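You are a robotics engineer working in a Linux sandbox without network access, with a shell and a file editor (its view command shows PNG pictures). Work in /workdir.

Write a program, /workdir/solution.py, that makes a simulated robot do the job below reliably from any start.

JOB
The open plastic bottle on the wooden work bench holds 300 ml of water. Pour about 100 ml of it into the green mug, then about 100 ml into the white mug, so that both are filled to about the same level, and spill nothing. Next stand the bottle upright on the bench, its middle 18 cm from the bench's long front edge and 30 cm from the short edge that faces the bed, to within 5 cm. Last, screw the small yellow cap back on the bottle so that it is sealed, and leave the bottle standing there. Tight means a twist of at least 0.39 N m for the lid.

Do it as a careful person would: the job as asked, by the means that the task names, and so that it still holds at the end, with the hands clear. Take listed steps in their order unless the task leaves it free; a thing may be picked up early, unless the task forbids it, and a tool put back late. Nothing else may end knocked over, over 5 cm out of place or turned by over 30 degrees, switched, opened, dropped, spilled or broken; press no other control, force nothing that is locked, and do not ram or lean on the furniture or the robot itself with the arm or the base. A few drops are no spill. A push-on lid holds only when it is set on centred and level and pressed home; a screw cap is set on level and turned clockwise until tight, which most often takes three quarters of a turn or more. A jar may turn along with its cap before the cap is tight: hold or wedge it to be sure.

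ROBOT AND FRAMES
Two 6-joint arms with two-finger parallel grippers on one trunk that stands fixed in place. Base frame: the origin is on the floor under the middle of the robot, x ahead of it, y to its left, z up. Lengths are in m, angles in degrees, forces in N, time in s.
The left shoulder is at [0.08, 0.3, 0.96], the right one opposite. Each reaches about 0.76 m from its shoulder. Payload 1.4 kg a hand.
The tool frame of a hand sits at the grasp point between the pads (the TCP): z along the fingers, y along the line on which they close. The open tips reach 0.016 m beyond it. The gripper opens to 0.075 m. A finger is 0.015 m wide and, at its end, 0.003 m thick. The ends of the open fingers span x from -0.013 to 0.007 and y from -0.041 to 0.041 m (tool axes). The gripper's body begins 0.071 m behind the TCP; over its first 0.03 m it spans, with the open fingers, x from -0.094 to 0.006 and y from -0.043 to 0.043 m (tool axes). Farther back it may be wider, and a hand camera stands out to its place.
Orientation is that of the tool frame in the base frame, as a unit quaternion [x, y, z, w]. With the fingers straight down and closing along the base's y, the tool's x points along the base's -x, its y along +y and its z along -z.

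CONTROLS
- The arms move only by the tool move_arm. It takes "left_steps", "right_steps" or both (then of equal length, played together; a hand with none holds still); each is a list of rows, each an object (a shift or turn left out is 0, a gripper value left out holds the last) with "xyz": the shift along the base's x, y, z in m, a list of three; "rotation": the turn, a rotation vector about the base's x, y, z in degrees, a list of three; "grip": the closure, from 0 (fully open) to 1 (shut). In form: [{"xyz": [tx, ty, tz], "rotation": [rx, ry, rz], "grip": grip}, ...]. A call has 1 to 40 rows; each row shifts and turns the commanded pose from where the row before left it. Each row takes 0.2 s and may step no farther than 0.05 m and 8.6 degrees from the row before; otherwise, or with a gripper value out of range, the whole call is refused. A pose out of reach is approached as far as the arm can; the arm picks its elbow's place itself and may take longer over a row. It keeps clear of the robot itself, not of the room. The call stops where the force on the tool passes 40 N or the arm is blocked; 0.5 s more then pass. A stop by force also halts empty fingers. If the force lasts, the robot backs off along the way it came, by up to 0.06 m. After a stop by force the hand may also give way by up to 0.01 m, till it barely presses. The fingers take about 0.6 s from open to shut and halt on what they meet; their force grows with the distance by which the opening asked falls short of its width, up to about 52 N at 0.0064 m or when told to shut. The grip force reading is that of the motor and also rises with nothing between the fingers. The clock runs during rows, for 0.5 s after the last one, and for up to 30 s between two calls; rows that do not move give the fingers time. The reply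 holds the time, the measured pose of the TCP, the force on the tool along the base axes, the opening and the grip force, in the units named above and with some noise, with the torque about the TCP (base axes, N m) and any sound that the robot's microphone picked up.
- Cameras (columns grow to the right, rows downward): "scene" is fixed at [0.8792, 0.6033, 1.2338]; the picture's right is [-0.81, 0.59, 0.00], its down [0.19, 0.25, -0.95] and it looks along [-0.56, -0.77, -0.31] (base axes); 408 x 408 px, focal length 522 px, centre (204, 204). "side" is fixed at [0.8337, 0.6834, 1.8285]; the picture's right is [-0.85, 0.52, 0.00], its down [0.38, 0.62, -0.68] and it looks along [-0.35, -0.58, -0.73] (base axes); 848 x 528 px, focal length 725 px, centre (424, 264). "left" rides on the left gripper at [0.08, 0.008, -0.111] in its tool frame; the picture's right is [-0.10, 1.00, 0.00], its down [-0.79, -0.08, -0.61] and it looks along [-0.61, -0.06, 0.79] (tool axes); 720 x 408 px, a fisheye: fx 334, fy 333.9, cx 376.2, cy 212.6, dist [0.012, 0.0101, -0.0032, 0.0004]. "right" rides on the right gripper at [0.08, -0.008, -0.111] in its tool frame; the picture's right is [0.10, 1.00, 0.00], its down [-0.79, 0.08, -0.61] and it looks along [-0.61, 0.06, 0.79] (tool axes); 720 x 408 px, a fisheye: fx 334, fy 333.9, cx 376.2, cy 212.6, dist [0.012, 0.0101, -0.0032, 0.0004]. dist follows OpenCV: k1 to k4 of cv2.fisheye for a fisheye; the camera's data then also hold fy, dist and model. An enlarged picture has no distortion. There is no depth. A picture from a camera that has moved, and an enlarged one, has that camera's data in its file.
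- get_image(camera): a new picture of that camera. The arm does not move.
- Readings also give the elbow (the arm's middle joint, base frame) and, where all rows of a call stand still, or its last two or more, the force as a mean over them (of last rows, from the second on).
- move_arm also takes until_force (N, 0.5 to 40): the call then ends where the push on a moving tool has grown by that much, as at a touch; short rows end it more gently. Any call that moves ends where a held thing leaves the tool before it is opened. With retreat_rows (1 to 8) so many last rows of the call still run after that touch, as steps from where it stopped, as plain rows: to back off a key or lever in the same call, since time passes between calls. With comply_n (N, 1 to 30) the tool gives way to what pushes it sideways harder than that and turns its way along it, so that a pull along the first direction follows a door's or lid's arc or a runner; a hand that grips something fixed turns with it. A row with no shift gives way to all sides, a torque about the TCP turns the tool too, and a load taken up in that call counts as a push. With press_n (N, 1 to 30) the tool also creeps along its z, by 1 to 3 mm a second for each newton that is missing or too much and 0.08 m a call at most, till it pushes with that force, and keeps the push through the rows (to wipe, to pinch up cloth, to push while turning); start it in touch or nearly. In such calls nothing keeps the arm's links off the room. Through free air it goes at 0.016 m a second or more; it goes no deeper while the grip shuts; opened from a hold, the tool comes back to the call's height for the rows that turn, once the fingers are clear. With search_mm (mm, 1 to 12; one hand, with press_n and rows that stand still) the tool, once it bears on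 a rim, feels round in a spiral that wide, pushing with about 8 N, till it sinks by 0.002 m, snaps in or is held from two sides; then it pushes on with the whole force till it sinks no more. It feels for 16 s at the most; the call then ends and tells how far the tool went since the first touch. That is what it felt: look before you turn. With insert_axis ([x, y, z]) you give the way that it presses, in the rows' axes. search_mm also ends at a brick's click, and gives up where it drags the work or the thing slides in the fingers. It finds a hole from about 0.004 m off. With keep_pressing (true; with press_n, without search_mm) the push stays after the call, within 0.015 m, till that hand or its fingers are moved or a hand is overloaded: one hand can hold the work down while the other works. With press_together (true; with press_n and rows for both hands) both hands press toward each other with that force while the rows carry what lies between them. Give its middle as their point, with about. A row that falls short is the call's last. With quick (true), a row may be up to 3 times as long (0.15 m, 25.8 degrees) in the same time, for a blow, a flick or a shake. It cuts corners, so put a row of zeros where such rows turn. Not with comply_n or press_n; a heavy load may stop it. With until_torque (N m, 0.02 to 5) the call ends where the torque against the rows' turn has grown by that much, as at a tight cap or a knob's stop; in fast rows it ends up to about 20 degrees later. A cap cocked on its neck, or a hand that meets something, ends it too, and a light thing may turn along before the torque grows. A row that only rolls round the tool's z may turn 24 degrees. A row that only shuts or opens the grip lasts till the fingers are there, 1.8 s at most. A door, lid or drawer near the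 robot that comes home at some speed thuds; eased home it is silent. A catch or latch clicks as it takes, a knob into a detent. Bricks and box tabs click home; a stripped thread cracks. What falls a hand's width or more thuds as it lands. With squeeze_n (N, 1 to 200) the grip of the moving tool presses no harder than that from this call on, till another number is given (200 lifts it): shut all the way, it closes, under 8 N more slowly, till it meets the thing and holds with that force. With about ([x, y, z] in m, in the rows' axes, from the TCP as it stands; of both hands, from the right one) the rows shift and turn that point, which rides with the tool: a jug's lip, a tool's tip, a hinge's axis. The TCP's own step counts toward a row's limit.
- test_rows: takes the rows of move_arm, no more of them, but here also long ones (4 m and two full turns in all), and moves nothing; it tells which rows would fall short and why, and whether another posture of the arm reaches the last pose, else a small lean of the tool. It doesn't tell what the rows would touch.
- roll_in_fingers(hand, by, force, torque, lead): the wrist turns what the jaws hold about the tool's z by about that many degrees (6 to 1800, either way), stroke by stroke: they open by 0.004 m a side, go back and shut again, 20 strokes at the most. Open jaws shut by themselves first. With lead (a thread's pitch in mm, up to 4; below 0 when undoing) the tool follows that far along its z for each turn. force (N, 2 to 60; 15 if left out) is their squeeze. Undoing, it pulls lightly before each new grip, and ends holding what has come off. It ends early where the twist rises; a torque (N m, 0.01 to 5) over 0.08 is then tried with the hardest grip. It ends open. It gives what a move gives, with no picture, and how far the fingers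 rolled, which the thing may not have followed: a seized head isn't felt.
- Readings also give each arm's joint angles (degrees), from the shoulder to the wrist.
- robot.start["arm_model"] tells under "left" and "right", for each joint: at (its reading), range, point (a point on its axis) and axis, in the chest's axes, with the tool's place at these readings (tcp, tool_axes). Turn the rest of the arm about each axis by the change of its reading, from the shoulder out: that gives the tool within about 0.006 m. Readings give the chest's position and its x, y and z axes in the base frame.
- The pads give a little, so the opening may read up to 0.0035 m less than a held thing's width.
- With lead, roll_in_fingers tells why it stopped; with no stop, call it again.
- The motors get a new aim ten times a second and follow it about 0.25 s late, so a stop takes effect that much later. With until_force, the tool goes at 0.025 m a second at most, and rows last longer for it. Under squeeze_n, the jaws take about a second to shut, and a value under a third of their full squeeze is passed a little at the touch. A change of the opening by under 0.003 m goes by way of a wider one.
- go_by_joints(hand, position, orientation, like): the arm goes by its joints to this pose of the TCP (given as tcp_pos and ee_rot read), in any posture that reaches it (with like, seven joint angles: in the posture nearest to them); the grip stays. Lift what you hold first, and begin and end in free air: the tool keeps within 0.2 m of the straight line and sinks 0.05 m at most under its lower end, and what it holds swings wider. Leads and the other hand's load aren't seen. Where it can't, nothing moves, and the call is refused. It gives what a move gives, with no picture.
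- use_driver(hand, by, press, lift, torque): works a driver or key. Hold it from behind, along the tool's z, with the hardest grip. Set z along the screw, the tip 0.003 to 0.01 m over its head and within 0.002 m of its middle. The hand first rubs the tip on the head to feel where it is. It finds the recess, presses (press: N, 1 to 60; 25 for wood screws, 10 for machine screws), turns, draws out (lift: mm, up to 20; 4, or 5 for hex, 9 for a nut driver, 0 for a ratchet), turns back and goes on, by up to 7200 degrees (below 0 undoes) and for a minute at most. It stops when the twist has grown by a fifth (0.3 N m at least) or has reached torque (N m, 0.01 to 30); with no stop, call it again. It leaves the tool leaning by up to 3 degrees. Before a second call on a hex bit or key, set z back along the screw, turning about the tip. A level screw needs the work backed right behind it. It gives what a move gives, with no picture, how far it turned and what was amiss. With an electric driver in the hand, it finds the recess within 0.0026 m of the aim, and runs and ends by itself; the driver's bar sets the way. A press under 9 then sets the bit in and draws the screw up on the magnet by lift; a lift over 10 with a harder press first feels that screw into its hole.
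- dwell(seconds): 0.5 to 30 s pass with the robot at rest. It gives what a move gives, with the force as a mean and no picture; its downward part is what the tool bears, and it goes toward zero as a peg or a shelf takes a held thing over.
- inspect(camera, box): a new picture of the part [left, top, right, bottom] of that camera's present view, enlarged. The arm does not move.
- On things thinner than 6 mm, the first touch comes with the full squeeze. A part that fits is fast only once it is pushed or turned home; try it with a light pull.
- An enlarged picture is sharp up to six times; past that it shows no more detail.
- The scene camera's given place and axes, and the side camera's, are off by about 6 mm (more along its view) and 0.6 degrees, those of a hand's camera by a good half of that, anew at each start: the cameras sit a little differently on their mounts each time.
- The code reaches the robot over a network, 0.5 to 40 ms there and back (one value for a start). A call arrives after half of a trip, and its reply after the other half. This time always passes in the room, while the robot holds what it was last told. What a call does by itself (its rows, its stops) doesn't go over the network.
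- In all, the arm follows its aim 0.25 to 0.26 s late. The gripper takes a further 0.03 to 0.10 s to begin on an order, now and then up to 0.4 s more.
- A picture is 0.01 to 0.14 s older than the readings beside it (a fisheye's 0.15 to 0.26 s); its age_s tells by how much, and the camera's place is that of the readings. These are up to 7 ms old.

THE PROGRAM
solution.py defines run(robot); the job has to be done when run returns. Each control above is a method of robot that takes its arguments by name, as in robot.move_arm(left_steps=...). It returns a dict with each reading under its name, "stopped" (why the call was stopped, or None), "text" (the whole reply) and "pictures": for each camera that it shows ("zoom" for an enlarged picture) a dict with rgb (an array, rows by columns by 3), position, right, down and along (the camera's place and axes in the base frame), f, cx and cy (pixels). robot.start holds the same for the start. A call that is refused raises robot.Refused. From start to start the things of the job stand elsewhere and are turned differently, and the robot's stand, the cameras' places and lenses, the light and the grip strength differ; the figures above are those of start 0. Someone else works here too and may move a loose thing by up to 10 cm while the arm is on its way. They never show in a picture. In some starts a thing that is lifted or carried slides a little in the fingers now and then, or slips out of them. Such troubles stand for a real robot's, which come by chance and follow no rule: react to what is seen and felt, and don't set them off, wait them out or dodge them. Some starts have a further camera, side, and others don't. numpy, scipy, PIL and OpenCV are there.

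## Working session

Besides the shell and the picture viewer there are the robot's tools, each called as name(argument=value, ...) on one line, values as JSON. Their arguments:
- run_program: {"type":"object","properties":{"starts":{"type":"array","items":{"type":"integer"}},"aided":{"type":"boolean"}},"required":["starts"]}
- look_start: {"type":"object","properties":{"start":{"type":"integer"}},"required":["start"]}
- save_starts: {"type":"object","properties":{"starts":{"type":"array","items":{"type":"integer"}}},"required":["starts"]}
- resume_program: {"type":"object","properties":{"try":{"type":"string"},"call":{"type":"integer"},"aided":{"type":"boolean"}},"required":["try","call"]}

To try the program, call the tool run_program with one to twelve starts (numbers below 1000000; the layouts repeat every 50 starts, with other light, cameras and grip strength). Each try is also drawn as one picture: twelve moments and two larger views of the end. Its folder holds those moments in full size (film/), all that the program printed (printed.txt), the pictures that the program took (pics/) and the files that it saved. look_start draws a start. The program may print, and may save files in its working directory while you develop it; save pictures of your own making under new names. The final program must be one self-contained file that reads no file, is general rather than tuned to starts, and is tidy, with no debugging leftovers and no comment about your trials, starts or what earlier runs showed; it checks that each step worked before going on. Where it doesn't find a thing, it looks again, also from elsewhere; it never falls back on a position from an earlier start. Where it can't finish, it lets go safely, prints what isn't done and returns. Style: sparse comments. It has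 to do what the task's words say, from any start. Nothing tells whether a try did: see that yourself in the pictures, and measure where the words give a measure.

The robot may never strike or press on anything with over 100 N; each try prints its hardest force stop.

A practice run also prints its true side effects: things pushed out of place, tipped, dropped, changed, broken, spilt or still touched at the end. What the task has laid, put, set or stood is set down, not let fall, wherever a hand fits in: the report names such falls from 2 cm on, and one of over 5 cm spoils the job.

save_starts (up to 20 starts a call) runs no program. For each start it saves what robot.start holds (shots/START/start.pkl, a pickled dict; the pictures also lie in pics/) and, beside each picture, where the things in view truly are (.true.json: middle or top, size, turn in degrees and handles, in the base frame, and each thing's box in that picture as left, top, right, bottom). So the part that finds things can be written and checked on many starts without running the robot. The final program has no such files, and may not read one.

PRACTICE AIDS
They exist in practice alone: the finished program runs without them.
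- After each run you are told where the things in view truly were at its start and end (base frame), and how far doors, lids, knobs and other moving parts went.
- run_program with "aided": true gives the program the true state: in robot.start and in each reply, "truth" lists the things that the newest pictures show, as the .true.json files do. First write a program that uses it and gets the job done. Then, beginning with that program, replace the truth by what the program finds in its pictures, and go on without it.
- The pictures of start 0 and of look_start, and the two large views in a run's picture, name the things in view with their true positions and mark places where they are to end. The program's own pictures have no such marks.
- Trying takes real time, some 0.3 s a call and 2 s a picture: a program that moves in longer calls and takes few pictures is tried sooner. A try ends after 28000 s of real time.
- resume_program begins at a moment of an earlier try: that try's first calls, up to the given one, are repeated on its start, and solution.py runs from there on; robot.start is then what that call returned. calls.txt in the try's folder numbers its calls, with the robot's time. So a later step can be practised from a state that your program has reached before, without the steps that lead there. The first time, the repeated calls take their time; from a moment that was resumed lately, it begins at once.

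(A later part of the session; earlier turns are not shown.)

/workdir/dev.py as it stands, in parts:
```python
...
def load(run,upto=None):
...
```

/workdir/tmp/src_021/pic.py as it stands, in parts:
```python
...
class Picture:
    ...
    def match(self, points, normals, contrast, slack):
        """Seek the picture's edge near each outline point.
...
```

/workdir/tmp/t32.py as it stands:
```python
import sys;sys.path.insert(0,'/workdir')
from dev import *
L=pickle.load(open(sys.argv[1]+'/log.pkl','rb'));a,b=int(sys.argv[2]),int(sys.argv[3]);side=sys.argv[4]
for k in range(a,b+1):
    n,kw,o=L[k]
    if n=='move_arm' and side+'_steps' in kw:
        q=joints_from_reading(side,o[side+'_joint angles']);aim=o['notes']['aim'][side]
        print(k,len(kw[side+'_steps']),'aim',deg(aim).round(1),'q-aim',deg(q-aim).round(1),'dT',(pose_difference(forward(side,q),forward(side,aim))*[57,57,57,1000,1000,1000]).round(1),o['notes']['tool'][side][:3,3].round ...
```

View /workdir/tmp/m.png

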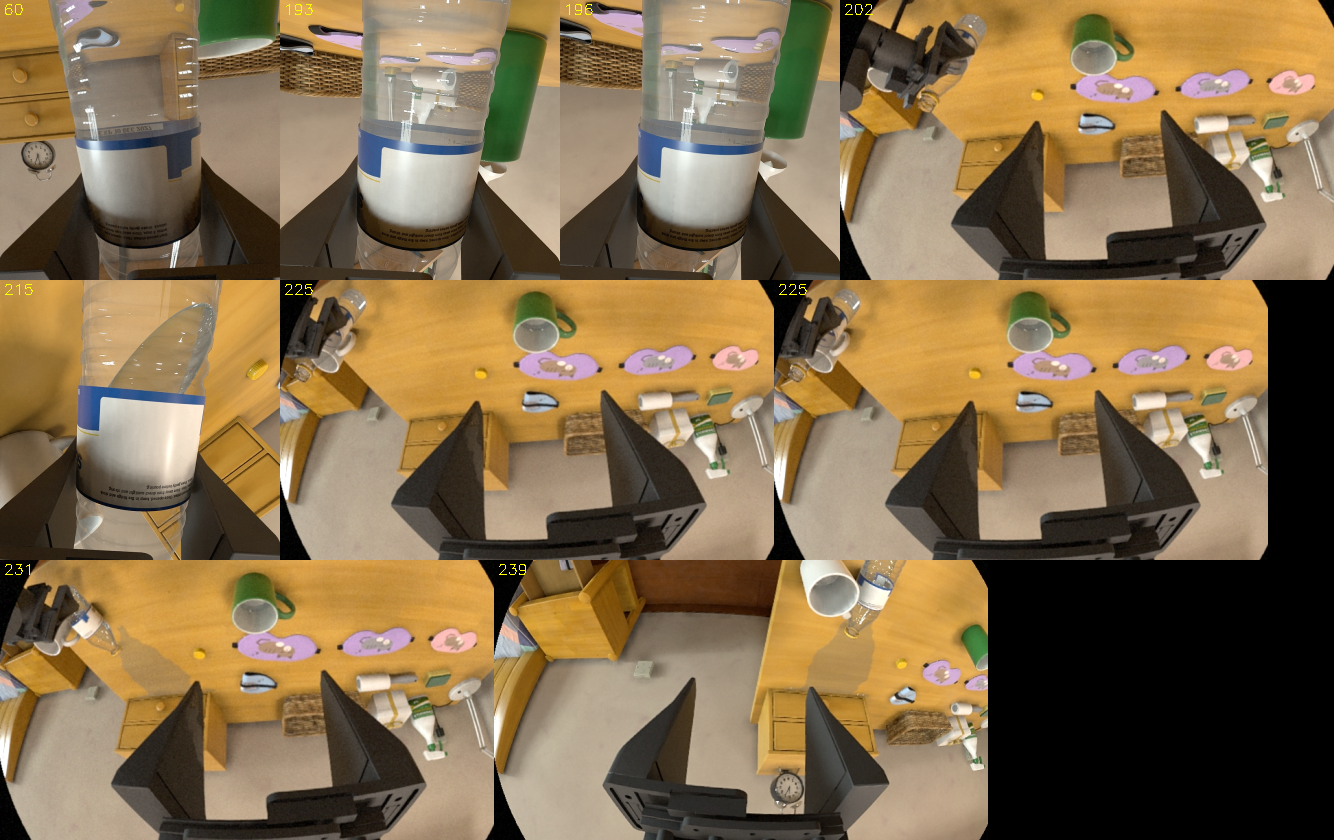

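```bash
cd /workdir; python3 tmp/t32.py runs/023_start248 210 250 right | cut -c1-190; python3 - <<'E'
import pickle,glob,re
L=pickle.load(open('runs/023_start248/log.pkl','rb'))
print(L[223][2]['text'][:1500])
keys=set(L[100][2])|set(L[222][2])
for f in sorted(glob.glob('runs/02[1-3]*/log.pkl')):
    L=pickle.load(open(f,'rb'))
    for k,(n,kw,o) in enumerate(L):
        x=[l for l in o.get('text','').split('\n') if not re.match(r'(time|left_|right_|chest|left joints allow|right joints allow)',l)]
        if x and n=='move_arm': print(f[5:-8],k,str(x)[:330])
E
```

```text
214 33 aim [ 33.7   0.8  54.7 -12.5  -3.3  69.4] q-aim [ 0.4  0.2  0.5  1.7 -1.1 -0.8] dT [-2.5  1.2  0.2 -6.8 -5.8 -9.7] [ 0.358 -0.073  0.858] 48.0
216 27 aim [ 57.3  10.3  44.3  -2.1 -58.2  53.6] q-aim [-0.2 -0.2  0.9  1.6  1.9  0.2] dT [-0.9  2.5  0.8 -6.7 -5.3 -9.4] [ 0.357 -0.08   0.875] 25.9
217 3 aim [ 57.2  12.1  45.8  -4.7 -58.5  54.4] q-aim [-0.1  0.   0.2  1.1  1.9 -0.6] dT [-0.8  2.1  1.2 -3.9 -0.7 -6. ] [ 0.359 -0.079  0.866] 25.6
218 1 aim [ 57.5  12.6  46.2  -4.8 -58.9  54.8] q-aim [-0.3 -0.2  0.3  0.6  2.1 -0.7] dT [-0.3  1.9  1.2 -3.1 -0.5 -5.1] [ 0.357 -0.08   0.863] 25.5
219 4 aim [ 57.2  13.7  46.7  -6.  -57.7  54.4] q-aim [-0.1 -0.4  0.   1.1  0.8 -0.2] dT [-0.4  1.   0.4 -1.9 -1.6 -1.1] [ 0.358 -0.081  0.858] 25.5
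220 3 aim [ 57.2  14.8  47.1  -7.  -57.3  54.4] q-aim [-0.  -1.1 -0.2  0.7 -0.1 -0.5] dT [ 0.  -0.2  0.1  0.7  0.2  5.9] [ 0.359 -0.08   0.858] 24.9
221 1 aim [ 57.1  13.7  46.9  -6.3 -57.3  53.9] q-aim [ 0.   0.   0.   0.1 -0.1 -0.1] dT [-0.2  0.   0.1 -0.3 -0.3 -0.1] [ 0.359 -0.08   0.858] 24.9
222 2 aim [ 57.1  13.7  46.9  -6.3 -57.3  53.9] q-aim [ 0.1  0.   0.   0.1 -0.2 -0.1] dT [-0.3 -0.   0.1 -0.6  0.   0.1] [ 0.359 -0.08   0.858] 24.8
223 26 aim [ 73.9  13.3  37.7  35.4 -62.6  89.4] q-aim [-11.9   0.5   8.8 -32.4   3.3 -26.5] dT [ -0.3  -0.1   1.3  57.6 -16.9 -22.8] [ 0.332 -0.075  0.853] 25.4
227 26 aim [ 62.1  13.7  46.4   3.  -59.3  62.9] q-aim [-10.6   5.6   1.6 -23.8   6.2 -17.9] dT [  1.   -1.5   1.   59.7 -10.9 -12.2] [ 0.388 -0.085  0.837] 25.3
228 2 aim [ 62.1  13.7  46.4   3.  -59.3  62.9] q-aim [-10.6   5.6   1.6 -23.8   6.3 -17.9] dT [  1.1  -1.4   1.1  59.6 -10.6 -12.4] [ 0.388 -0.085  0.837] 25.3
229 40 aim [ 67.7  13.5  44.3  13.5 -61.   73.4] q-aim [-11.7   4.6   4.4 -28.7   6.1 -22.2] dT [  0.5  -0.7   1.4  60.8 -12.6 -18.8] [ 0.363 -0.075  0.835] 25.9
230 2 aim [ 67.7  13.5  44.3  13.5 -61.   73.4] q-aim [-11.7   4.6   4.4 -28.7   6.1 -22.2] dT [  0.5  -0.7   1.4  60.8 -12.6 -18.8] [ 0.363 -0.075  0.835] 25.9
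233 25 aim [ 56.2  18.1  48.7 -15.2 -54.9  51.2] q-aim [ -9.8   7.4  -2.  -17.1   7.  -13.3] dT [  0.4  -1.4   1.1  58.4 -12.2 -12.8] [ 0.419 -0.086  0.819] 25.6
234 2 aim [ 56.2  18.1  48.7 -15.2 -54.9  51.2] q-aim [ -9.8   7.4  -2.  -17.1   7.  -13.3] dT [  0.4  -1.4   1.1  58.4 -12.2 -12.8] [ 0.419 -0.086  0.819] 25.6
235 35 aim [ 61.5  16.   49.   -7.8 -57.5  58.6] q-aim [-11.3   7.7   0.2 -22.3   8.  -16.8] dT [  0.4  -0.8   1.4  61.4 -13.5 -18.5] [ 0.395 -0.079  0.818] 26.0
236 2 aim [ 61.5  16.   49.   -7.8 -57.5  58.6] q-aim [-11.3   7.7   0.2 -22.3   8.  -16.8] dT [  0.4  -0.8   1.4  61.4 -13.5 -18.5] [ 0.395 -0.079  0.818] 26.0
238 40 aim [-0.1 -9.5 -3.5 77.1  2.9 -0.8] q-aim [-3.2 10.8 -5.  -6.   2.5 -2.7] dT [  1.1  -0.4   0.3  61.  -13.2 -19.2] [ 0.386 -0.304  1.073] 66.7
242 22 aim [  -9.3   30.5  -38.4   66.3   34.3 -102.2] q-aim [  0.5  18.8 -33.1  15.3  -5.4  21. ] dT [  6.5  11.1 -17.5  18.7 -14.4 -15.5] [ 0.601 -0.337  1.058] 53.0
245 34 aim [-0.1 -9.5 -3.5 77.1  2.9 -0.8] q-aim [ -8.7  61.2 -71.3   6.3  26.  -79.9] dT [-18.5 -23.3  69.9 275.3 -48.4 -36.2] [ 0.602 -0.338  1.052] 53.6
246 2 aim [-0.1 -9.5 -3.5 77.1  2.9 -0.8] q-aim [ -8.7  61.2 -71.3   6.3  26.  -79.9] dT [-18.5 -23.3  69.9 275.3 -48.4 -36.2] [ 0.602 -0.338  1.052] 53.6
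247 40 aim [ -4.1  26.6 -29.4  30.8  51.6 -61.2] q-aim [ -4.8  25.9 -46.2  53.9 -22.7 -19.6] dT [ -24.    23.1  -10.   -19.7 -108.3  -95.4] [ 0.599 -0.338  1.046] 54.4
248 11 aim [ -2.2  13.3  17.    4.8  64.  -55.9] q-aim [ -6.5  13.6 -21.2  51.9 -24.3 -33.5] dT [ -29.1   19.4   -1.5  -23.5 -109.7  -91.3] [ 0.494 -0.29   0.921] 52.6
time: 268.7
left_tcp_pos: [0.4771, -0.0725, 1.1336]
left_ee_rot: [0.727, 0.43, 0.102, 0.526]
left_ft_force: [-2.9, 2.9, -1.2]
left_wrist_torque: [0.06, 0.04, 0.02]
left_grip_width: 0.0751
left_grasp_force: 0.0
left_joint angles: [45.2, 16.7, 0.0, 78.7, 19.9, 87.0, -71.8]
left_elbow: [0.1271, 0.2321, 1.213]
right_tcp_pos: [0.3214, -0.0704, 0.8527]
right_ee_rot: [0.121, 0.845, -0.044, 0.52]
right_ft_force: [2.5, -0.4, -2.5]
right_wrist_torque: [0.04, 0.02, 0.04]
right_grip_width: 0.0751
right_grasp_force: 0.1
right_joint angles: [62.0, 13.8, 0.0, 136.5, 3.0, 149.3, 62.9]
right_elbow: [0.099, -0.2269, 1.216]
right hand out of reach, approached as far as the arm can: row 9 (row 9: the arm would meet the robot's body; short by 0.004 m and 0.0 degrees)
right joints allow a turn about the tool's z of: [50.0, 0.0]
chest position: [-0.0001, -0.0001, 0.9599]
chest axes: [[1.0, 0.0, 0.0], [0.0, 1.0, 0.0], [0.0, 0.0, 1.0]]
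022_start2 1 ['head pan, tilt: [10.1, 59.2]']
022_start2 2 ['head pan, tilt: [10.1, 59.2]']
022_start2 5 ['head pan, tilt: [10.1, 59.2]']
022_start2 8 ['head pan, tilt: [10.1, 59.2]']
022_start2 11 ['head pan, tilt: [10.1, 59.2]']
022_start2 14 ['head pan, tilt: [10.1, 59.2]']
022_start2 17 ['head pan, tilt: [10.1, 59.2]']
022_start2 20 ['head pan, tilt: [10.1, 59.2]']
022_start2 23 ['head pan, tilt: [10.1, 59.2]']
022_start2 26 ['head pan, tilt: [10.1, 59.2]']
022_start2 29 ['head pan, tilt: [10.1, 59.2]']
022_start2 30 ['head pan, tilt: [10.1, 59.2]']
022_start2 33 ['head pan, tilt: [10.1, 59.2]']
022_start2 36 ['head pan, tilt: [10.1, 59.2]']
022_start2 39 ['head pan, tilt: [10.1, 59.2]']
022_start2 42 ['head pan, tilt: [10.1, 59.2]']
022_start2 46 ['head pan, tilt: [10.1, 59.2]']
022_start2 48 ['head pan, tilt: [10.1, 59.2]']
022_start2 49 ['head pan, tilt: [10.1, 59.2]']
022_start2 50 ['head pan, tilt: [10.1, 59.2]']
022_start2 52 ['head pan, tilt: [10.1, 59.2]']
022_start2 54 ['head pan, tilt: [10.1, 59.2]']
022_start2 57 ['head pan, tilt: [10.1, 59.2]']
022_start2 60 ['head pan, tilt: [10.1, 59.2]']
022_start2 61 ['head pan, tilt: [10.1, 59.2]']
022_start2 62 ['head pan, tilt: [10.1, 59.2]']
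022_start2 63 ['head pan, tilt: [10.1, 59.2]']
022_start2 64 ['head pan, tilt: [10.1, 59.2]']
022_start2 65 ['head pan, tilt: [10.1, 59.2]']
022_start2 66 ['head pan, tilt: [10.1, 59.2]']
022_start2 67 ['head pan, tilt: [10.1, 59.2]']
022_start2 70 ['head pan, tilt: [10.1, 59.2]']
022_start2 71 ['head pan, tilt: [10.1, 59.2]']
022_start2 74 ['head pan, tilt: [10.1, 59.2]']
022_start2 77 ['head pan, tilt: [10.1, 59.2]']
022_start2 80 ['head pan, tilt: [10.1, 59.2]']
022_start2 84 ['head pan, tilt: [10.1, 59.2]']
022_start2 85 ['head pan, tilt: [10.1, 59.2]']
022_start2 86 ['head pan, tilt: [10.1, 59.2]']
022_start2 89 ['head pan, tilt: [10.1, 59.2]']
022_start2 90 ['head pan, tilt: [10.1, 59.2]']
022_start2 93 ['head pan, tilt: [10.1, 59.2]']
022_start2 96 ['head pan, tilt: [10.1, 59.2]']
022_start2 99 ['head pan, tilt: [10.1, 59.2]']
022_start2 103 ['head pan, tilt: [10.1, 59.2]']
022_start2 104 ['head pan, tilt: [10.1, 59.2]']
022_start2 105 ['head pan, tilt: [10.1, 59.2]']
022_start2 108 ['head pan, tilt: [10.1, 59.2]']
022_start2 109 ['head pan, tilt: [10.1, 59.2]']
022_start2 112 ['head pan, tilt: [10.1, 59.2]']
022_start2 115 ['head pan, tilt: [10.1, 59.2]']
022_start2 118 ['head pan, tilt: [10.1, 59.2]']
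022_start2 122 ['head pan, tilt: [10.1, 59.2]']
022_start2 123 ['head pan, tilt: [10.1, 59.2]']
022_start2 124 ['head pan, tilt: [10.1, 59.2]']
022_start2 127 ['head pan, tilt: [10.1, 59.2]']
022_start2 128 ['head pan, tilt: [10.1, 59.2]']
022_start2 131 ['head pan, tilt: [10.1, 59.2]']
022_start2 134 ['head pan, tilt: [10.1, 59.2]']
022_start2 137 ['head pan, tilt: [10.1, 59.2]']
022_start2 141 ['head pan, tilt: [10.1, 59.2]']
022_start2 142 ['head pan, tilt: [10.1, 59.2]']
022_start2 143 ['head pan, tilt: [10.1, 59.2]']
022_start2 146 ['head pan, tilt: [10.1, 59.2]']
022_start2 147 ['head pan, tilt: [10.1, 59.2]']
022_start2 150 ['head pan, tilt: [10.1, 59.2]']
022_start2 153 ['head pan, tilt: [10.1, 59.2]']
022_start2 156 ['head pan, tilt: [10.1, 59.2]']
022_start2 160 ['head pan, tilt: [10.1, 59.2]']
022_start2 161 ['head pan, tilt: [10.1, 59.2]']
022_start2 162 ['head pan, tilt: [10.1, 59.2]']
022_start2 165 ['head pan, tilt: [10.1, 59.2]']
022_start2 166 ['head pan, tilt: [10.1, 59.2]']
022_start2 169 ['head pan, tilt: [10.1, 59.2]']
022_start2 172 ['head pan, tilt: [10.1, 59.2]']
022_start2 175 ['head pan, tilt: [10.1, 59.2]']
022_start2 179 ['head pan, tilt: [10.1, 59.2]']
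022_start2 180 ['head pan, tilt: [10.1, 59.2]']
022_start2 181 ['head pan, tilt: [10.1, 59.2]']
022_start2 184 ['head pan, tilt: [10.1, 59.2]']
022_start2 185 ['head pan, tilt: [10.1, 59.2]']
022_start2 188 ['head pan, tilt: [10.1, 59.2]']
022_start2 191 ['head pan, tilt: [10.1, 59.2]']
022_start2 194 ['head pan, tilt: [10.1, 59.2]']
022_start2 198 ['head pan, tilt: [10.1, 59.2]']
022_start2 200 ['head pan, tilt: [10.1, 59.2]']
022_start2 201 ['head pan, tilt: [10.1, 59.2]']
022_start2 202 ['head pan, tilt: [10.1, 59.2]']
022_start2 203 ['head pan, tilt: [10.1, 59.2]']
022_start2 204 ['head pan, tilt: [10.1, 59.2]']
022_start2 206 ['head pan, tilt: [10.1, 59.2]']
022_start2 208 ['head pan, tilt: [10.1, 59.2]']
022_start2 210 ['head pan, tilt: [10.1, 59.2]']
022_start2 212 ['head pan, tilt: [10.1, 59.2]']
022_start2 215 ['head pan, tilt: [10.1, 59.2]']
022_start2 216 ['head pan, tilt: [10.1, 59.2]']
022_start2 217 ['head pan, tilt: [10.1, 59.2]']
022_start2 218 ['head pan, tilt: [10.1, 59.2]']
022_start2 219 ['head pan, tilt: [10.1, 59.2]']
022_start2 220 ['head pan, tilt: [10.1, 59.2]']
022_start2 221 ['head pan, tilt: [10.1, 59.2]']
022_start2 223 ['head pan, tilt: [10.1, 59.2]']
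022_start2 224 ['head pan, tilt: [10.1, 59.2]']
022_start2 225 ['head pan, tilt: [10.1, 59.2]']
022_start2 226 ['head pan, tilt: [10.1, 59.2]']
022_start2 227 ['head pan, tilt: [10.1, 59.2]']
022_start2 228 ['head pan, tilt: [10.1, 59.2]']
022_start2 229 ['head pan, tilt: [10.1, 59.2]']
022_start2 230 ['head pan, tilt: [10.1, 59.2]']
022_start2 232 ['head pan, tilt: [10.1, 59.2]']
022_start2 234 ['head pan, tilt: [10.1, 59.2]']
022_start2 235 ['head pan, tilt: [10.1, 59.2]']
022_start2 236 ['head pan, tilt: [10.1, 59.2]']
022_start2 237 ['head pan, tilt: [10.1, 59.2]']
022_start2 238 ['head pan, tilt: [10.1, 59.2]']
022_start2 239 ['head pan, tilt: [10.1, 59.2]']
022_start2 240 ['head pan, tilt: [10.1, 59.2]']
022_start2 241 ['head pan, tilt: [10.1, 59.2]']
022_start2 243 ['head pan, tilt: [10.1, 59.2]']
022_start2 244 ['head pan, tilt: [10.1, 59.2]']
022_start2 245 ['head pan, tilt: [10.1, 59.2]']
022_start2 247 ['head pan, tilt: [10.1, 59.2]']
022_start2 248 ['head pan, tilt: [10.1, 59.2]']
022_start2 249 ['head pan, tilt: [10.1, 59.2]']
022_start2 250 ['head pan, tilt: [10.1, 59.2]']
022_start2 251 ['head pan, tilt: [10.1, 59.2]']
022_start2 252 ['head pan, tilt: [10.1, 59.2]']
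022_start2 253 ['head pan, tilt: [10.1, 59.2]']
022_start2 254 ['head pan, tilt: [10.1, 59.2]']
022_start2 255 ['head pan, tilt: [10.1, 59.2]']
022_start2 256 ['head pan, tilt: [10.1, 59.2]']
022_start2 257 ['head pan, tilt: [10.1, 59.2]']
022_start2 258 ['head pan, tilt: [10.1, 59.2]']
022_start2 259 ['head pan, tilt: [10.1, 59.2]']
022_start2 261 ['head pan, tilt: [10.1, 59.2]']
022_start2 262 ['head pan, tilt: [10.1, 59.2]']
022_start2 263 ['head pan, tilt: [10.1, 59.2]']
022_start2 264 ['head pan, tilt: [10.1, 59.2]']
022_start2 265 ['head pan, tilt: [10.1, 59.2]']
022_start2 266 ['head pan, tilt: [10.1, 59.2]']
022_start2 267 ['head pan, tilt: [10.1, 59.2]']
022_start2 268 ['head pan, tilt: [10.1, 59.2]']
022_start2 269 ['head pan, tilt: [10.1, 59.2]']
022_start2 270 ['head pan, tilt: [10.1, 59.2]']
022_start2 271 ['head pan, tilt: [10.1, 59.2]']
022_start2 272 ['head pan, tilt: [10.1, 59.2]']
022_start2 274 ['head pan, tilt: [10.1, 59.2]']
022_start2 275 ['head pan, tilt: [10.1, 59.2]']
022_start2 276 ['head pan, tilt: [10.1, 59.2]']
022_start2 277 ['head pan, tilt: [10.1, 59.2]']
022_start2 278 ['head pan, tilt: [10.1, 59.2]']
022_start2 279 ['head pan, tilt: [10.1, 59.2]']
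022_start2 280 ['head pan, tilt: [10.1, 59.2]']
022_start2 281 ['head pan, tilt: [10.1, 59.2]']
022_start2 282 ['head pan, tilt: [10.1, 59.2]']
022_start2 283 ['head pan, tilt: [10.1, 59.2]']
022_start2 284 ['head pan, tilt: [10.1, 59.2]']
022_start2 285 ['head pan, tilt: [10.1, 59.2]']
022_start2 287 ['head pan, tilt: [10.1, 59.2]']
022_start2 288 ['head pan, tilt: [10.1, 59.2]']
022_start2 289 ['head pan, tilt: [10.1, 59.2]']
022_start2 290 ['head pan, tilt: [10.1, 59.2]']
022_start2 291 ['head pan, tilt: [10.1, 59.2]']
022_start2 292 ['head pan, tilt: [10.1, 59.2]']
022_start2 293 ['head pan, tilt: [10.1, 59.2]']
022_start2 294 ['head pan, tilt: [10.1, 59.2]']
022_start2 295 ['head pan, tilt: [10.1, 59.2]']
022_start2 296 ['head pan, tilt: [10.1, 59.2]']
022_start2 297 ['head pan, tilt: [10.1, 59.2]']
022_start2 298 ['head pan, tilt: [10.1, 59.2]']
022_start2 299 ['head pan, tilt: [10.1, 59.2]']
022_start2 301 ['head pan, tilt: [10.1, 59.2]']
022_start2 302 ['head pan, tilt: [10.1, 59.2]']
022_start2 303 ['head pan, tilt: [10.1, 59.2]']
022_start2 304 ['head pan, tilt: [10.1, 59.2]']
022_start2 305 ['head pan, tilt: [10.1, 59.2]']
022_start2 306 ['head pan, tilt: [10.1, 59.2]']
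022_start2 307 ['head pan, tilt: [10.1, 59.2]']
022_start2 308 ['head pan, tilt: [10.1, 59.2]']
022_start2 309 ['head pan, tilt: [10.1, 59.2]']
022_start2 310 ['head pan, tilt: [10.1, 59.2]']
022_start2 311 ['head pan, tilt: [10.1, 59.2]']
022_start2 312 ['head pan, tilt: [10.1, 59.2]']
022_start2 313 ['head pan, tilt: [10.1, 59.2]']
022_start2 314 ['head pan, tilt: [10.1, 59.2]']
022_start2 315 ['head pan, tilt: [10.1, 59.2]']
022_start45 90 ['heard: crack']
023_start202 1 ['head pan, tilt: [-2.2, 65.6]']
023_start202 2 ['head pan, tilt: [-2.2, 65.6]']
023_start202 5 ['head pan, tilt: [-2.2, 65.6]']
023_start202 8 ['head pan, tilt: [-2.2, 65.6]']
023_start202 11 ['head pan, tilt: [-2.2, 65.6]']
023_start202 14 ['head pan, tilt: [-2.2, 65.6]']
023_start202 17 ['head pan, tilt: [-2.2, 65.6]']
023_start202 20 ['head pan, tilt: [-2.2, 65.6]']
023_start202 23 ['head pan, tilt: [-2.2, 65.6]']
023_start202 26 ['head pan, tilt: [-2.2, 65.6]']
023_start202 29 ['head pan, tilt: [-2.2, 65.6]']
023_start202 30 ['head pan, tilt: [-2.2, 65.6]']
023_start202 33 ['head pan, tilt: [-2.2, 65.6]']
023_start202 36 ['head pan, tilt: [-2.2, 65.6]']
023_start202 39 ['head pan, tilt: [-2.2, 65.6]']
023_start202 42 ['head pan, tilt: [-2.2, 65.6]']
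023_start202 47 ['head pan, tilt: [-2.2, 65.6]']
023_start202 48 ['head pan, tilt: [-2.2, 65.6]']
023_start202 51 ['head pan, tilt: [-2.2, 65.6]']
023_start202 52 ['head pan, tilt: [-2.2, 65.6]']
023_start202 53 ['head pan, tilt: [-2.2, 65.6]']
023_start202 54 ['head pan, tilt: [-2.2, 65.6]']
023_start202 56 ['head pan, tilt: [-2.2, 65.6]']
023_start202 58 ['head pan, tilt: [-2.2, 65.6]']
023_start202 61 ['head pan, tilt: [-2.2, 65.6]']
023_start202 64 ['head pan, tilt: [-2.2, 65.6]']
023_start202 67 ['head pan, tilt: [-2.2, 65.6]']
023_start202 70 ['head pan, tilt: [-2.2, 65.6]']
023_start202 72 ['head pan, tilt: [-2.2, 65.6]']
023_start202 75 ['head pan, tilt: [-2.2, 65.6]']
023_start202 78 ['head pan, tilt: [-2.2, 65.6]']
023_start202 80 ['head pan, tilt: [-2.2, 65.6]']
< truncated lines 264-836 >
...pan, tilt: [1.5, 61.2]']
023_start224 371 ['head pan, tilt: [1.5, 61.2]']
023_start224 372 ['head pan, tilt: [1.5, 61.2]']
023_start224 373 ['head pan, tilt: [1.5, 61.2]']
023_start224 374 ['head pan, tilt: [1.5, 61.2]']
023_start224 375 ['head pan, tilt: [1.5, 61.2]']
023_start224 376 ['head pan, tilt: [1.5, 61.2]']
023_start224 378 ['head pan, tilt: [1.5, 61.2]']
023_start224 380 ['head pan, tilt: [1.5, 61.2]']
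023_start224 382 ['head pan, tilt: [1.5, 61.2]']
023_start224 384 ['head pan, tilt: [1.5, 61.2]']
023_start224 385 ['head pan, tilt: [1.5, 61.2]']
023_start224 386 ['head pan, tilt: [1.5, 61.2]']
023_start224 387 ['head pan, tilt: [1.5, 61.2]']
023_start224 390 ['head pan, tilt: [1.5, 61.2]']
023_start224 393 ['head pan, tilt: [1.5, 61.2]']
023_start224 396 ['head pan, tilt: [1.5, 61.2]']
023_start224 399 ['head pan, tilt: [1.5, 61.2]']
023_start224 404 ['head pan, tilt: [1.5, 61.2]']
023_start224 405 ['head pan, tilt: [1.5, 61.2]']
023_start224 408 ['head pan, tilt: [1.5, 61.2]']
023_start224 409 ['head pan, tilt: [1.5, 61.2]']
023_start224 410 ['head pan, tilt: [1.5, 61.2]']
023_start224 411 ['head pan, tilt: [1.5, 61.2]']
023_start224 412 ['head pan, tilt: [1.5, 61.2]']
023_start224 413 ['head pan, tilt: [1.5, 61.2]']
023_start224 414 ['head pan, tilt: [1.5, 61.2]']
023_start224 416 ['head pan, tilt: [1.5, 61.2]']
023_start224 418 ['head pan, tilt: [1.5, 61.2]']
023_start224 420 ['head pan, tilt: [1.5, 61.2]']
023_start224 422 ['head pan, tilt: [1.5, 61.2]']
023_start224 424 ['head pan, tilt: [1.5, 61.2]']
023_start224 425 ['head pan, tilt: [1.5, 61.2]']
023_start224 426 ['head pan, tilt: [1.5, 61.2]']
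023_start224 427 ['head pan, tilt: [1.5, 61.2]']
023_start224 428 ['head pan, tilt: [1.5, 61.2]']
023_start224 429 ['head pan, tilt: [1.5, 61.2]']
023_start224 431 ['head pan, tilt: [1.5, 61.2]']
023_start224 433 ['head pan, tilt: [1.5, 61.2]']
023_start224 435 ['head pan, tilt: [1.5, 61.2]']
023_start224 437 ['head pan, tilt: [1.5, 61.2]']
023_start224 438 ['head pan, tilt: [1.5, 61.2]']
023_start224 439 ['head pan, tilt: [1.5, 61.2]']
023_start224 440 ['head pan, tilt: [1.5, 61.2]']
023_start224 443 ['head pan, tilt: [1.5, 61.2]']
023_start224 446 ['head pan, tilt: [1.5, 61.2]']
023_start224 449 ['head pan, tilt: [1.5, 61.2]']
023_start224 452 ['head pan, tilt: [1.5, 61.2]']
023_start224 457 ['head pan, tilt: [1.5, 61.2]']
023_start224 458 ['head pan, tilt: [1.5, 61.2]']
023_start224 461 ['head pan, tilt: [1.5, 61.2]']
023_start224 462 ['head pan, tilt: [1.5, 61.2]']
023_start224 463 ['head pan, tilt: [1.5, 61.2]']
023_start224 464 ['head pan, tilt: [1.5, 61.2]']
023_start224 465 ['head pan, tilt: [1.5, 61.2]']
023_start224 467 ['head pan, tilt: [1.5, 61.2]']
023_start224 469 ['head pan, tilt: [1.5, 61.2]']
023_start224 471 ['head pan, tilt: [1.5, 61.2]']
023_start224 473 ['head pan, tilt: [1.5, 61.2]']
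023_start224 475 ['head pan, tilt: [1.5, 61.2]']
023_start224 476 ['head pan, tilt: [1.5, 61.2]']
023_start224 477 ['head pan, tilt: [1.5, 61.2]']
023_start224 478 ['head pan, tilt: [1.5, 61.2]']
023_start224 479 ['head pan, tilt: [1.5, 61.2]']
023_start224 480 ['head pan, tilt: [1.5, 61.2]']
023_start224 482 ['head pan, tilt: [1.5, 61.2]']
023_start224 484 ['head pan, tilt: [1.5, 61.2]']
023_start224 486 ['head pan, tilt: [1.5, 61.2]']
023_start224 488 ['head pan, tilt: [1.5, 61.2]']
023_start224 489 ['head pan, tilt: [1.5, 61.2]']
023_start224 490 ['head pan, tilt: [1.5, 61.2]']
023_start224 491 ['head pan, tilt: [1.5, 61.2]']
023_start224 494 ['head pan, tilt: [1.5, 61.2]']
023_start224 497 ['head pan, tilt: [1.5, 61.2]']
023_start224 500 ['head pan, tilt: [1.5, 61.2]']
023_start224 503 ['head pan, tilt: [1.5, 61.2]']
023_start224 508 ['head pan, tilt: [1.5, 61.2]']
023_start224 511 ['head pan, tilt: [1.5, 61.2]']
023_start224 512 ['head pan, tilt: [1.5, 61.2]']
023_start224 513 ['head pan, tilt: [1.5, 61.2]']
023_start224 514 ['head pan, tilt: [1.5, 61.2]']
023_start224 515 ['head pan, tilt: [1.5, 61.2]']
023_start224 517 ['head pan, tilt: [1.5, 61.2]']
023_start224 519 ['head pan, tilt: [1.5, 61.2]']
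023_start224 521 ['head pan, tilt: [1.5, 61.2]']
023_start224 523 ['head pan, tilt: [1.5, 61.2]']
023_start224 525 ['head pan, tilt: [1.5, 61.2]']
023_start224 526 ['head pan, tilt: [1.5, 61.2]']
023_start224 527 ['head pan, tilt: [1.5, 61.2]']
023_start224 528 ['head pan, tilt: [1.5, 61.2]']
023_start224 529 ['head pan, tilt: [1.5, 61.2]']
023_start224 530 ['head pan, tilt: [1.5, 61.2]']
023_start224 532 ['head pan, tilt: [1.5, 61.2]']
023_start224 534 ['head pan, tilt: [1.5, 61.2]']
023_start224 536 ['head pan, tilt: [1.5, 61.2]']
023_start224 538 ['head pan, tilt: [1.5, 61.2]']
023_start224 539 ['head pan, tilt: [1.5, 61.2]']
023_start224 540 ['head pan, tilt: [1.5, 61.2]']
023_start224 541 ['head pan, tilt: [1.5, 61.2]']
023_start224 544 ['head pan, tilt: [1.5, 61.2]']
023_start224 547 ['head pan, tilt: [1.5, 61.2]']
023_start224 550 ['head pan, tilt: [1.5, 61.2]']
023_start224 553 ['head pan, tilt: [1.5, 61.2]']
023_start224 558 ['head pan, tilt: [1.5, 61.2]']
023_start224 559 ['head pan, tilt: [1.5, 61.2]']
023_start224 562 ['head pan, tilt: [1.5, 61.2]']
023_start224 563 ['head pan, tilt: [1.5, 61.2]']
023_start224 564 ['head pan, tilt: [1.5, 61.2]']
023_start224 565 ['head pan, tilt: [1.5, 61.2]']
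023_start224 566 ['head pan, tilt: [1.5, 61.2]']
023_start224 567 ['head pan, tilt: [1.5, 61.2]']
023_start224 568 ['head pan, tilt: [1.5, 61.2]']
023_start224 570 ['head pan, tilt: [1.5, 61.2]']
023_start224 572 ['head pan, tilt: [1.5, 61.2]']
023_start224 574 ['head pan, tilt: [1.5, 61.2]']
023_start224 576 ['head pan, tilt: [1.5, 61.2]']
023_start224 580 ['head pan, tilt: [1.5, 61.2]']
023_start224 581 ['head pan, tilt: [1.5, 61.2]']
023_start224 582 ['head pan, tilt: [1.5, 61.2]']
023_start224 583 ['head pan, tilt: [1.5, 61.2]']
023_start224 584 ['head pan, tilt: [1.5, 61.2]']
023_start224 587 ['head pan, tilt: [1.5, 61.2]']
023_start224 590 ['head pan, tilt: [1.5, 61.2]']
023_start224 591 ['head pan, tilt: [1.5, 61.2]']
023_start224 592 ['head pan, tilt: [1.5, 61.2]']
023_start224 593 ['head pan, tilt: [1.5, 61.2]']
023_start224 594 ['head pan, tilt: [1.5, 61.2]']
023_start224 597 ['head pan, tilt: [1.5, 61.2]']
023_start224 598 ['head pan, tilt: [1.5, 61.2]']
023_start224 599 ['head pan, tilt: [1.5, 61.2]']
023_start224 602 ['head pan, tilt: [1.5, 61.2]']
023_start224 603 ['head pan, tilt: [1.5, 61.2]']
023_start224 604 ['head pan, tilt: [1.5, 61.2]']
023_start224 605 ['head pan, tilt: [1.5, 61.2]']
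023_start224 606 ['head pan, tilt: [1.5, 61.2]']
023_start224 607 ['head pan, tilt: [1.5, 61.2]']
023_start224 608 ['head pan, tilt: [1.5, 61.2]']
023_start224 609 ['head pan, tilt: [1.5, 61.2]']
023_start224 610 ['head pan, tilt: [1.5, 61.2]']
023_start224 611 ['head pan, tilt: [1.5, 61.2]']
023_start224 612 ['head pan, tilt: [1.5, 61.2]']
023_start224 613 ['head pan, tilt: [1.5, 61.2]']
023_start224 614 ['head pan, tilt: [1.5, 61.2]']
023_start224 617 ['head pan, tilt: [1.5, 61.2]']
023_start224 618 ['head pan, tilt: [1.5, 61.2]']
023_start224 619 ['head pan, tilt: [1.5, 61.2]']
023_start224 620 ['head pan, tilt: [1.5, 61.2]']
023_start224 621 ['head pan, tilt: [1.5, 61.2]']
023_start224 622 ['head pan, tilt: [1.5, 61.2]']
023_start224 623 ['head pan, tilt: [1.5, 61.2]']
023_start224 624 ['head pan, tilt: [1.5, 61.2]']
023_start224 625 ['head pan, tilt: [1.5, 61.2]']
023_start224 626 ['head pan, tilt: [1.5, 61.2]']
023_start224 627 ['head pan, tilt: [1.5, 61.2]']
023_start224 628 ['head pan, tilt: [1.5, 61.2]']
023_start224 631 ['head pan, tilt: [1.5, 61.2]']
023_start224 632 ['head pan, tilt: [1.5, 61.2]']
023_start224 633 ['head pan, tilt: [1.5, 61.2]']
023_start224 634 ['head pan, tilt: [1.5, 61.2]']
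023_start224 635 ['head pan, tilt: [1.5, 61.2]']
023_start224 636 ['head pan, tilt: [1.5, 61.2]']
023_start224 637 ['head pan, tilt: [1.5, 61.2]']
023_start224 638 ['head pan, tilt: [1.5, 61.2]']
023_start224 639 ['head pan, tilt: [1.5, 61.2]']
023_start224 640 ['head pan, tilt: [1.5, 61.2]']
023_start224 641 ['head pan, tilt: [1.5, 61.2]']
023_start224 642 ['head pan, tilt: [1.5, 61.2]']
023_start224 643 ['head pan, tilt: [1.5, 61.2]']
023_start224 646 ['head pan, tilt: [1.5, 61.2]']
023_start224 647 ['head pan, tilt: [1.5, 61.2]']
023_start224 648 ['head pan, tilt: [1.5, 61.2]']
023_start224 649 ['head pan, tilt: [1.5, 61.2]']
023_start224 650 ['head pan, tilt: [1.5, 61.2]']
023_start224 651 ['head pan, tilt: [1.5, 61.2]']
023_start224 652 ['head pan, tilt: [1.5, 61.2]']
023_start224 653 ['head pan, tilt: [1.5, 61.2]']
023_start224 654 ['head pan, tilt: [1.5, 61.2]']
023_start224 655 ['head pan, tilt: [1.5, 61.2]']
023_start224 656 ['head pan, tilt: [1.5, 61.2]']
023_start224 657 ['head pan, tilt: [1.5, 61.2]']
023_start224 658 ['head pan, tilt: [1.5, 61.2]']
023_start224 659 ['head pan, tilt: [1.5, 61.2]']
023_start224 660 ['head pan, tilt: [1.5, 61.2]']
023_start224 661 ['head pan, tilt: [1.5, 61.2]']
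023_start224 662 ['head pan, tilt: [1.5, 61.2]']
023_start224 663 ['head pan, tilt: [1.5, 61.2]']
023_start224 664 ['head pan, tilt: [1.5, 61.2]']
023_start224 666 ['head pan, tilt: [1.5, 61.2]']
023_start248 223 ["right hand out of reach, approached as far as the arm can: row 9 (row 9: the arm would meet the robot's body; short by 0.004 m and 0.0 degrees)"]
023_start248 242 ["right hand out of reach, approached as far as the arm can: row 18 (row 18: the arm can't take that pose from this posture; short by 0.012 m and 5.0 degrees)"]
023_start248 245 ['right hand out of reach, approached as far as the arm can: row 2 (row 2: joint 4 at its end (1 is at the shoulder); short by 0.004 m and 2.0 degrees)']
023_start248 247 ['right hand out of reach, approached as far as the arm can: row 1 (row 1: joint 4 at its end (1 is at the shoulder); short by 0.004 m and 1.0 degrees)']
023_start248 268 ['right hand out of reach, approached as far as the arm can: row 36 (row 36: joint 4 at its end (1 is at the shoulder); short by 0.007 m and 2.0 degrees)']
023_start248 273 ['right hand out of reach, approached as far as the arm can: row 1 (row 1: joint 4 at its end (1 is at the shoulder); short by 0.005 m and 2.0 degrees)']
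023_start248 277 ['right hand out of reach, approached as far as the arm can: row 2 (row 2: joint 4 at its end (1 is at the shoulder); short by 0.009 m and 3.0 degrees)']
023_start248 281 ['right hand out of reach, approached as far as the arm can: row 2 (row 2: joint 4 at its end (1 is at the shoulder); short by 0.009 m and 3.0 degrees)']
023_start248 285 ['right hand out of reach, approached as far as the arm can: row 2 (row 2: joint 4 at its end (1 is at the shoulder); short by 0.019 m and 5.0 degrees)']
023_start248 288 ['right hand out of reach, approached as far as the arm can: row 2 (row 2: joint 4 at its end (1 is at the shoulder); short by 0.019 m and 5.0 degrees)']
023_start248 292 ['right hand out of reach, approached as far as the arm can: row 2 (row 2: joint 4 at its end (1 is at the shoulder); short by 0.013 m and 3.0 degrees)']
023_start248 296 ['right hand out of reach, approached as far as the arm can: row 2 (row 2: joint 4 at its end (1 is at the shoulder); short by 0.012 m and 3.0 degrees)']
023_start248 300 ['right hand out of reach, approached as far as the arm can: row 2 (row 2: joint 4 at its end (1 is at the shoulder); short by 0.019 m and 5.0 degrees)']
023_start248 304 ['right hand out of reach, approached as far as the arm can: row 2 (row 2: joint 4 at its end (1 is at the shoulder); short by 0.019 m and 5.0 degrees)']
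023_start248 308 ['right hand out of reach, approached as far as the arm can: row 1 (row 1: joint 4 at its end (1 is at the shoulder); short by 0.005 m and 1.0 degrees)']
023_start248 312 ['right hand out of reach, approached as far as the arm can: row 2 (row 2: joint 4 at its end (1 is at the shoulder); short by 0.014 m and 4.0 degrees)']
023_start248 316 ['right hand out of reach, approached as far as the arm can: row 2 (row 2: joint 4 at its end (1 is at the shoulder); short by 0.013 m and 3.0 degrees)']
023_start248 320 ['right hand out of reach, approached as far as the arm can: row 1 (row 1: joint 4 at its end (1 is at the shoulder); short by 0.004 m and 1.0 degrees)']
023_start248 324 ['right hand out of reach, approached as far as the arm can: row 18 (row 18: joint 6 at its end (1 is at the shoulder); short by 0.017 m and 6.0 degrees)']
023_start248 325 ['right hand out of reach, approached as far as the arm can: row 1 (row 1: joint 6 at its end (1 is at the shoulder); short by 0.022 m and 6.0 degrees)']
023_start248 329 ['right hand out of reach, approached as far as the arm can: row 12 (row 12: joint 2 at its end (1 is at the shoulder); short by 0.004 m and 0.0 degrees)']
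023_start248 343 ['right hand out of reach, approached as far as the arm can: row 4 (row 4: joint 4 at its end (1 is at the shoulder); short by 0.022 m and 3.0 degrees)']
023_start248 348 ['right hand out of reach, approached as far as the arm can: row 8 (row 8: joint 4 at its end (1 is at the shoulder); short by 0.006 m and 1.0 degrees)']
023_start248 353 ['right hand out of reach, approached as far as the arm can: row 7 (row 7: joint 4 at its end (1 is at the shoulder); short by 0.012 m and 2.0 degrees)']
023_start248 358 ['right hand out of reach, approached as far as the arm can: row 3 (row 3: joint 4 at its end (1 is at the shoulder); short by 0.004 m and 1.0 degrees)']
023_start248 363 ['right hand out of reach, approached as far as the arm can: row 12 (row 12: joint 4 at its end (1 is at the shoulder); short by 0.005 m and 1.0 degrees)']
023_start248 367 ['right hand out of reach, approached as far as the arm can: row 2 (row 2: joint 4 at its end (1 is at the shoulder); short by 0.006 m and 1.0 degrees)']
023_start248 372 ["right hand out of reach, approached as far as the arm can: row 2 (row 2: the arm would meet the robot's body; short by 0.004 m and 0.0 degrees)"]
023_start248 376 ["right hand out of reach, approached as far as the arm can: row 1 (row 1: the arm would meet the robot's body; short by 0.004 m and 0.0 degrees)"]
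023_start248 381 ["right hand out of reach, approached as far as the arm can: row 3 (row 3: the arm would meet the robot's body; short by 0.003 m and 1.0 degrees)"]
023_start248 386 ["right hand out of reach, approached as far as the arm can: row 5 (row 5: the arm would meet the robot's body; short by 0.01 m and 3.0 degrees)"]
023_start248 391 ['right hand out of reach, approached as far as the arm can: row 7 (row 7: joint 4 at its end (1 is at the shoulder); short by 0.007 m and 2.0 degrees)']
023_start248 395 ['right hand out of reach, approached as far as the arm can: row 4 (row 4: joint 4 at its end (1 is at the shoulder); short by 0.018 m and 5.0 degrees)']
023_start248 396 ['right hand out of reach, approached as far as the arm can: row 1 (row 1: joint 4 at its end (1 is at the shoulder); short by 0.003 m and 0.0 degrees)']
```

```bash
cd /workdir
for s in 245 219; do echo == $s; grep -v review runs/023_start$s/say.txt | grep -B2 -A3 "slipped" | cut -c1-140; done; echo; grep -E "^fill|level" runs/023_start236/say.txt | awk '/fill white/{f=1} f' | cut -c1-140
```

```text
== 245
grip right 0.0592 32.9 <[0.446, -0.12, 0.867] 0 167>
  hold 53 0.8333 0.0174 1.5077 0.0592 [ 0.4441 -0.12    0.8681] 1.4126 <[0.445, -0.12, 0.867] 1 168>
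TROUBLE 53 76.6 the bottle has slipped in the fingers
  down 0.001 0.0003 <[0.445, -0.12, 0.867] 1 168>
  down 0.006 -0.0003 <[0.446, -0.121, 0.867] 1 168>
stood [ 0.445  -0.1221] <[0.444, -0.122, 0.866] 0 168>
--
  level 142 192.0 84.8 84.3917 None 0.0021 [ 0.0009  0.0015 -0.0001] <[0.486, -0.046, 0.875] 80 -178>
  hold 143 0.5175 0.0064 7.4735 0.0581 [ 0.493  -0.0506  0.8744] 84.677 <[0.486, -0.046, 0.875] 80 -178>
TROUBLE 145 203.1 the bottle has slipped in the fingers
  down 0.001 -0.0015 <[0.485, -0.043, 0.869] 8 135>
  down 0.006 -0.0023 <[0.486, -0.043, 0.869] 8 135>
stood [ 0.498  -0.0327] <[0.496, -0.031, 0.866] 0 135>
--
  level 249 315.4 78.4596 79.5567 98.9608 0.1079 [ 0.0027 -0.0031  0.0103] <[0.491, -0.045, 0.857] 81 145>
  hold 254 0.4812 0.0027 2.6938 0.0578 [ 0.4364 -0.0455  0.8849] 4.4853 <[0.436, -0.048, 0.887] 0 142>
TROUBLE 254 336.4 the bottle has slipped in the fingers
  down 0.001 -0.0002 <[0.434, -0.049, 0.868] 5 142>
  down 0.006 -0.0012 <[0.434, -0.05, 0.868] 5 142>
stood [ 0.4364 -0.0458] <[0.432, -0.042, 0.866] 0 138>
== 219
  hold 218 0.8952 0.0024 0.5146 0.0587 [0.4506 0.0688 0.8801] 0.5348 <[0.45, 0.071, 0.88] 1 -152>
  hold 221 0.4248 0.009 2.9594 0.0576 [ 0.4194 -0.0154  0.8766] 3.6278 <[0.416, -0.015, 0.881] 3 -163>
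TROUBLE 221 228.5 the bottle has slipped in the fingers
  down 0.001 -0.0027 <[0.415, -0.017, 0.868] 6 -164>
  down 0.006 -0.0028 <[0.415, -0.017, 0.868] 6 -164>
stood [ 0.4254 -0.0121] <[0.426, -0.011, 0.866] 0 -164>

fill white mug right [ 80. -45.]
  level 173 194.8 0.0 1.6075 None 0.0122 0 <[0.592, -0.318, 0.895] 2 -29>
  level 176 201.3 55 54.3353 None 0.0148 [ 0.0011  0.0021 -0.0058] <[0.594, -0.312, 0.872] 54 -23>
  level 179 203.5 73 72.3245 None 0.0135 [ 0.0007  0.0018 -0.0026] <[0.593, -0.324, 0.862] 72 -17>
  level 181 208.6 85.9956 85.3929 170.0338 0.0173 [ 0.0017  0.0008 -0.0008] <[0.592, -0.325, 0.876] 85 -12>
  level 184 211.1 76.9956 76.9917 170.6261 0.0162 [ 0.0035 -0.0058  0.0067] <[0.59, -0.317, 0.857] 76 -14>
```

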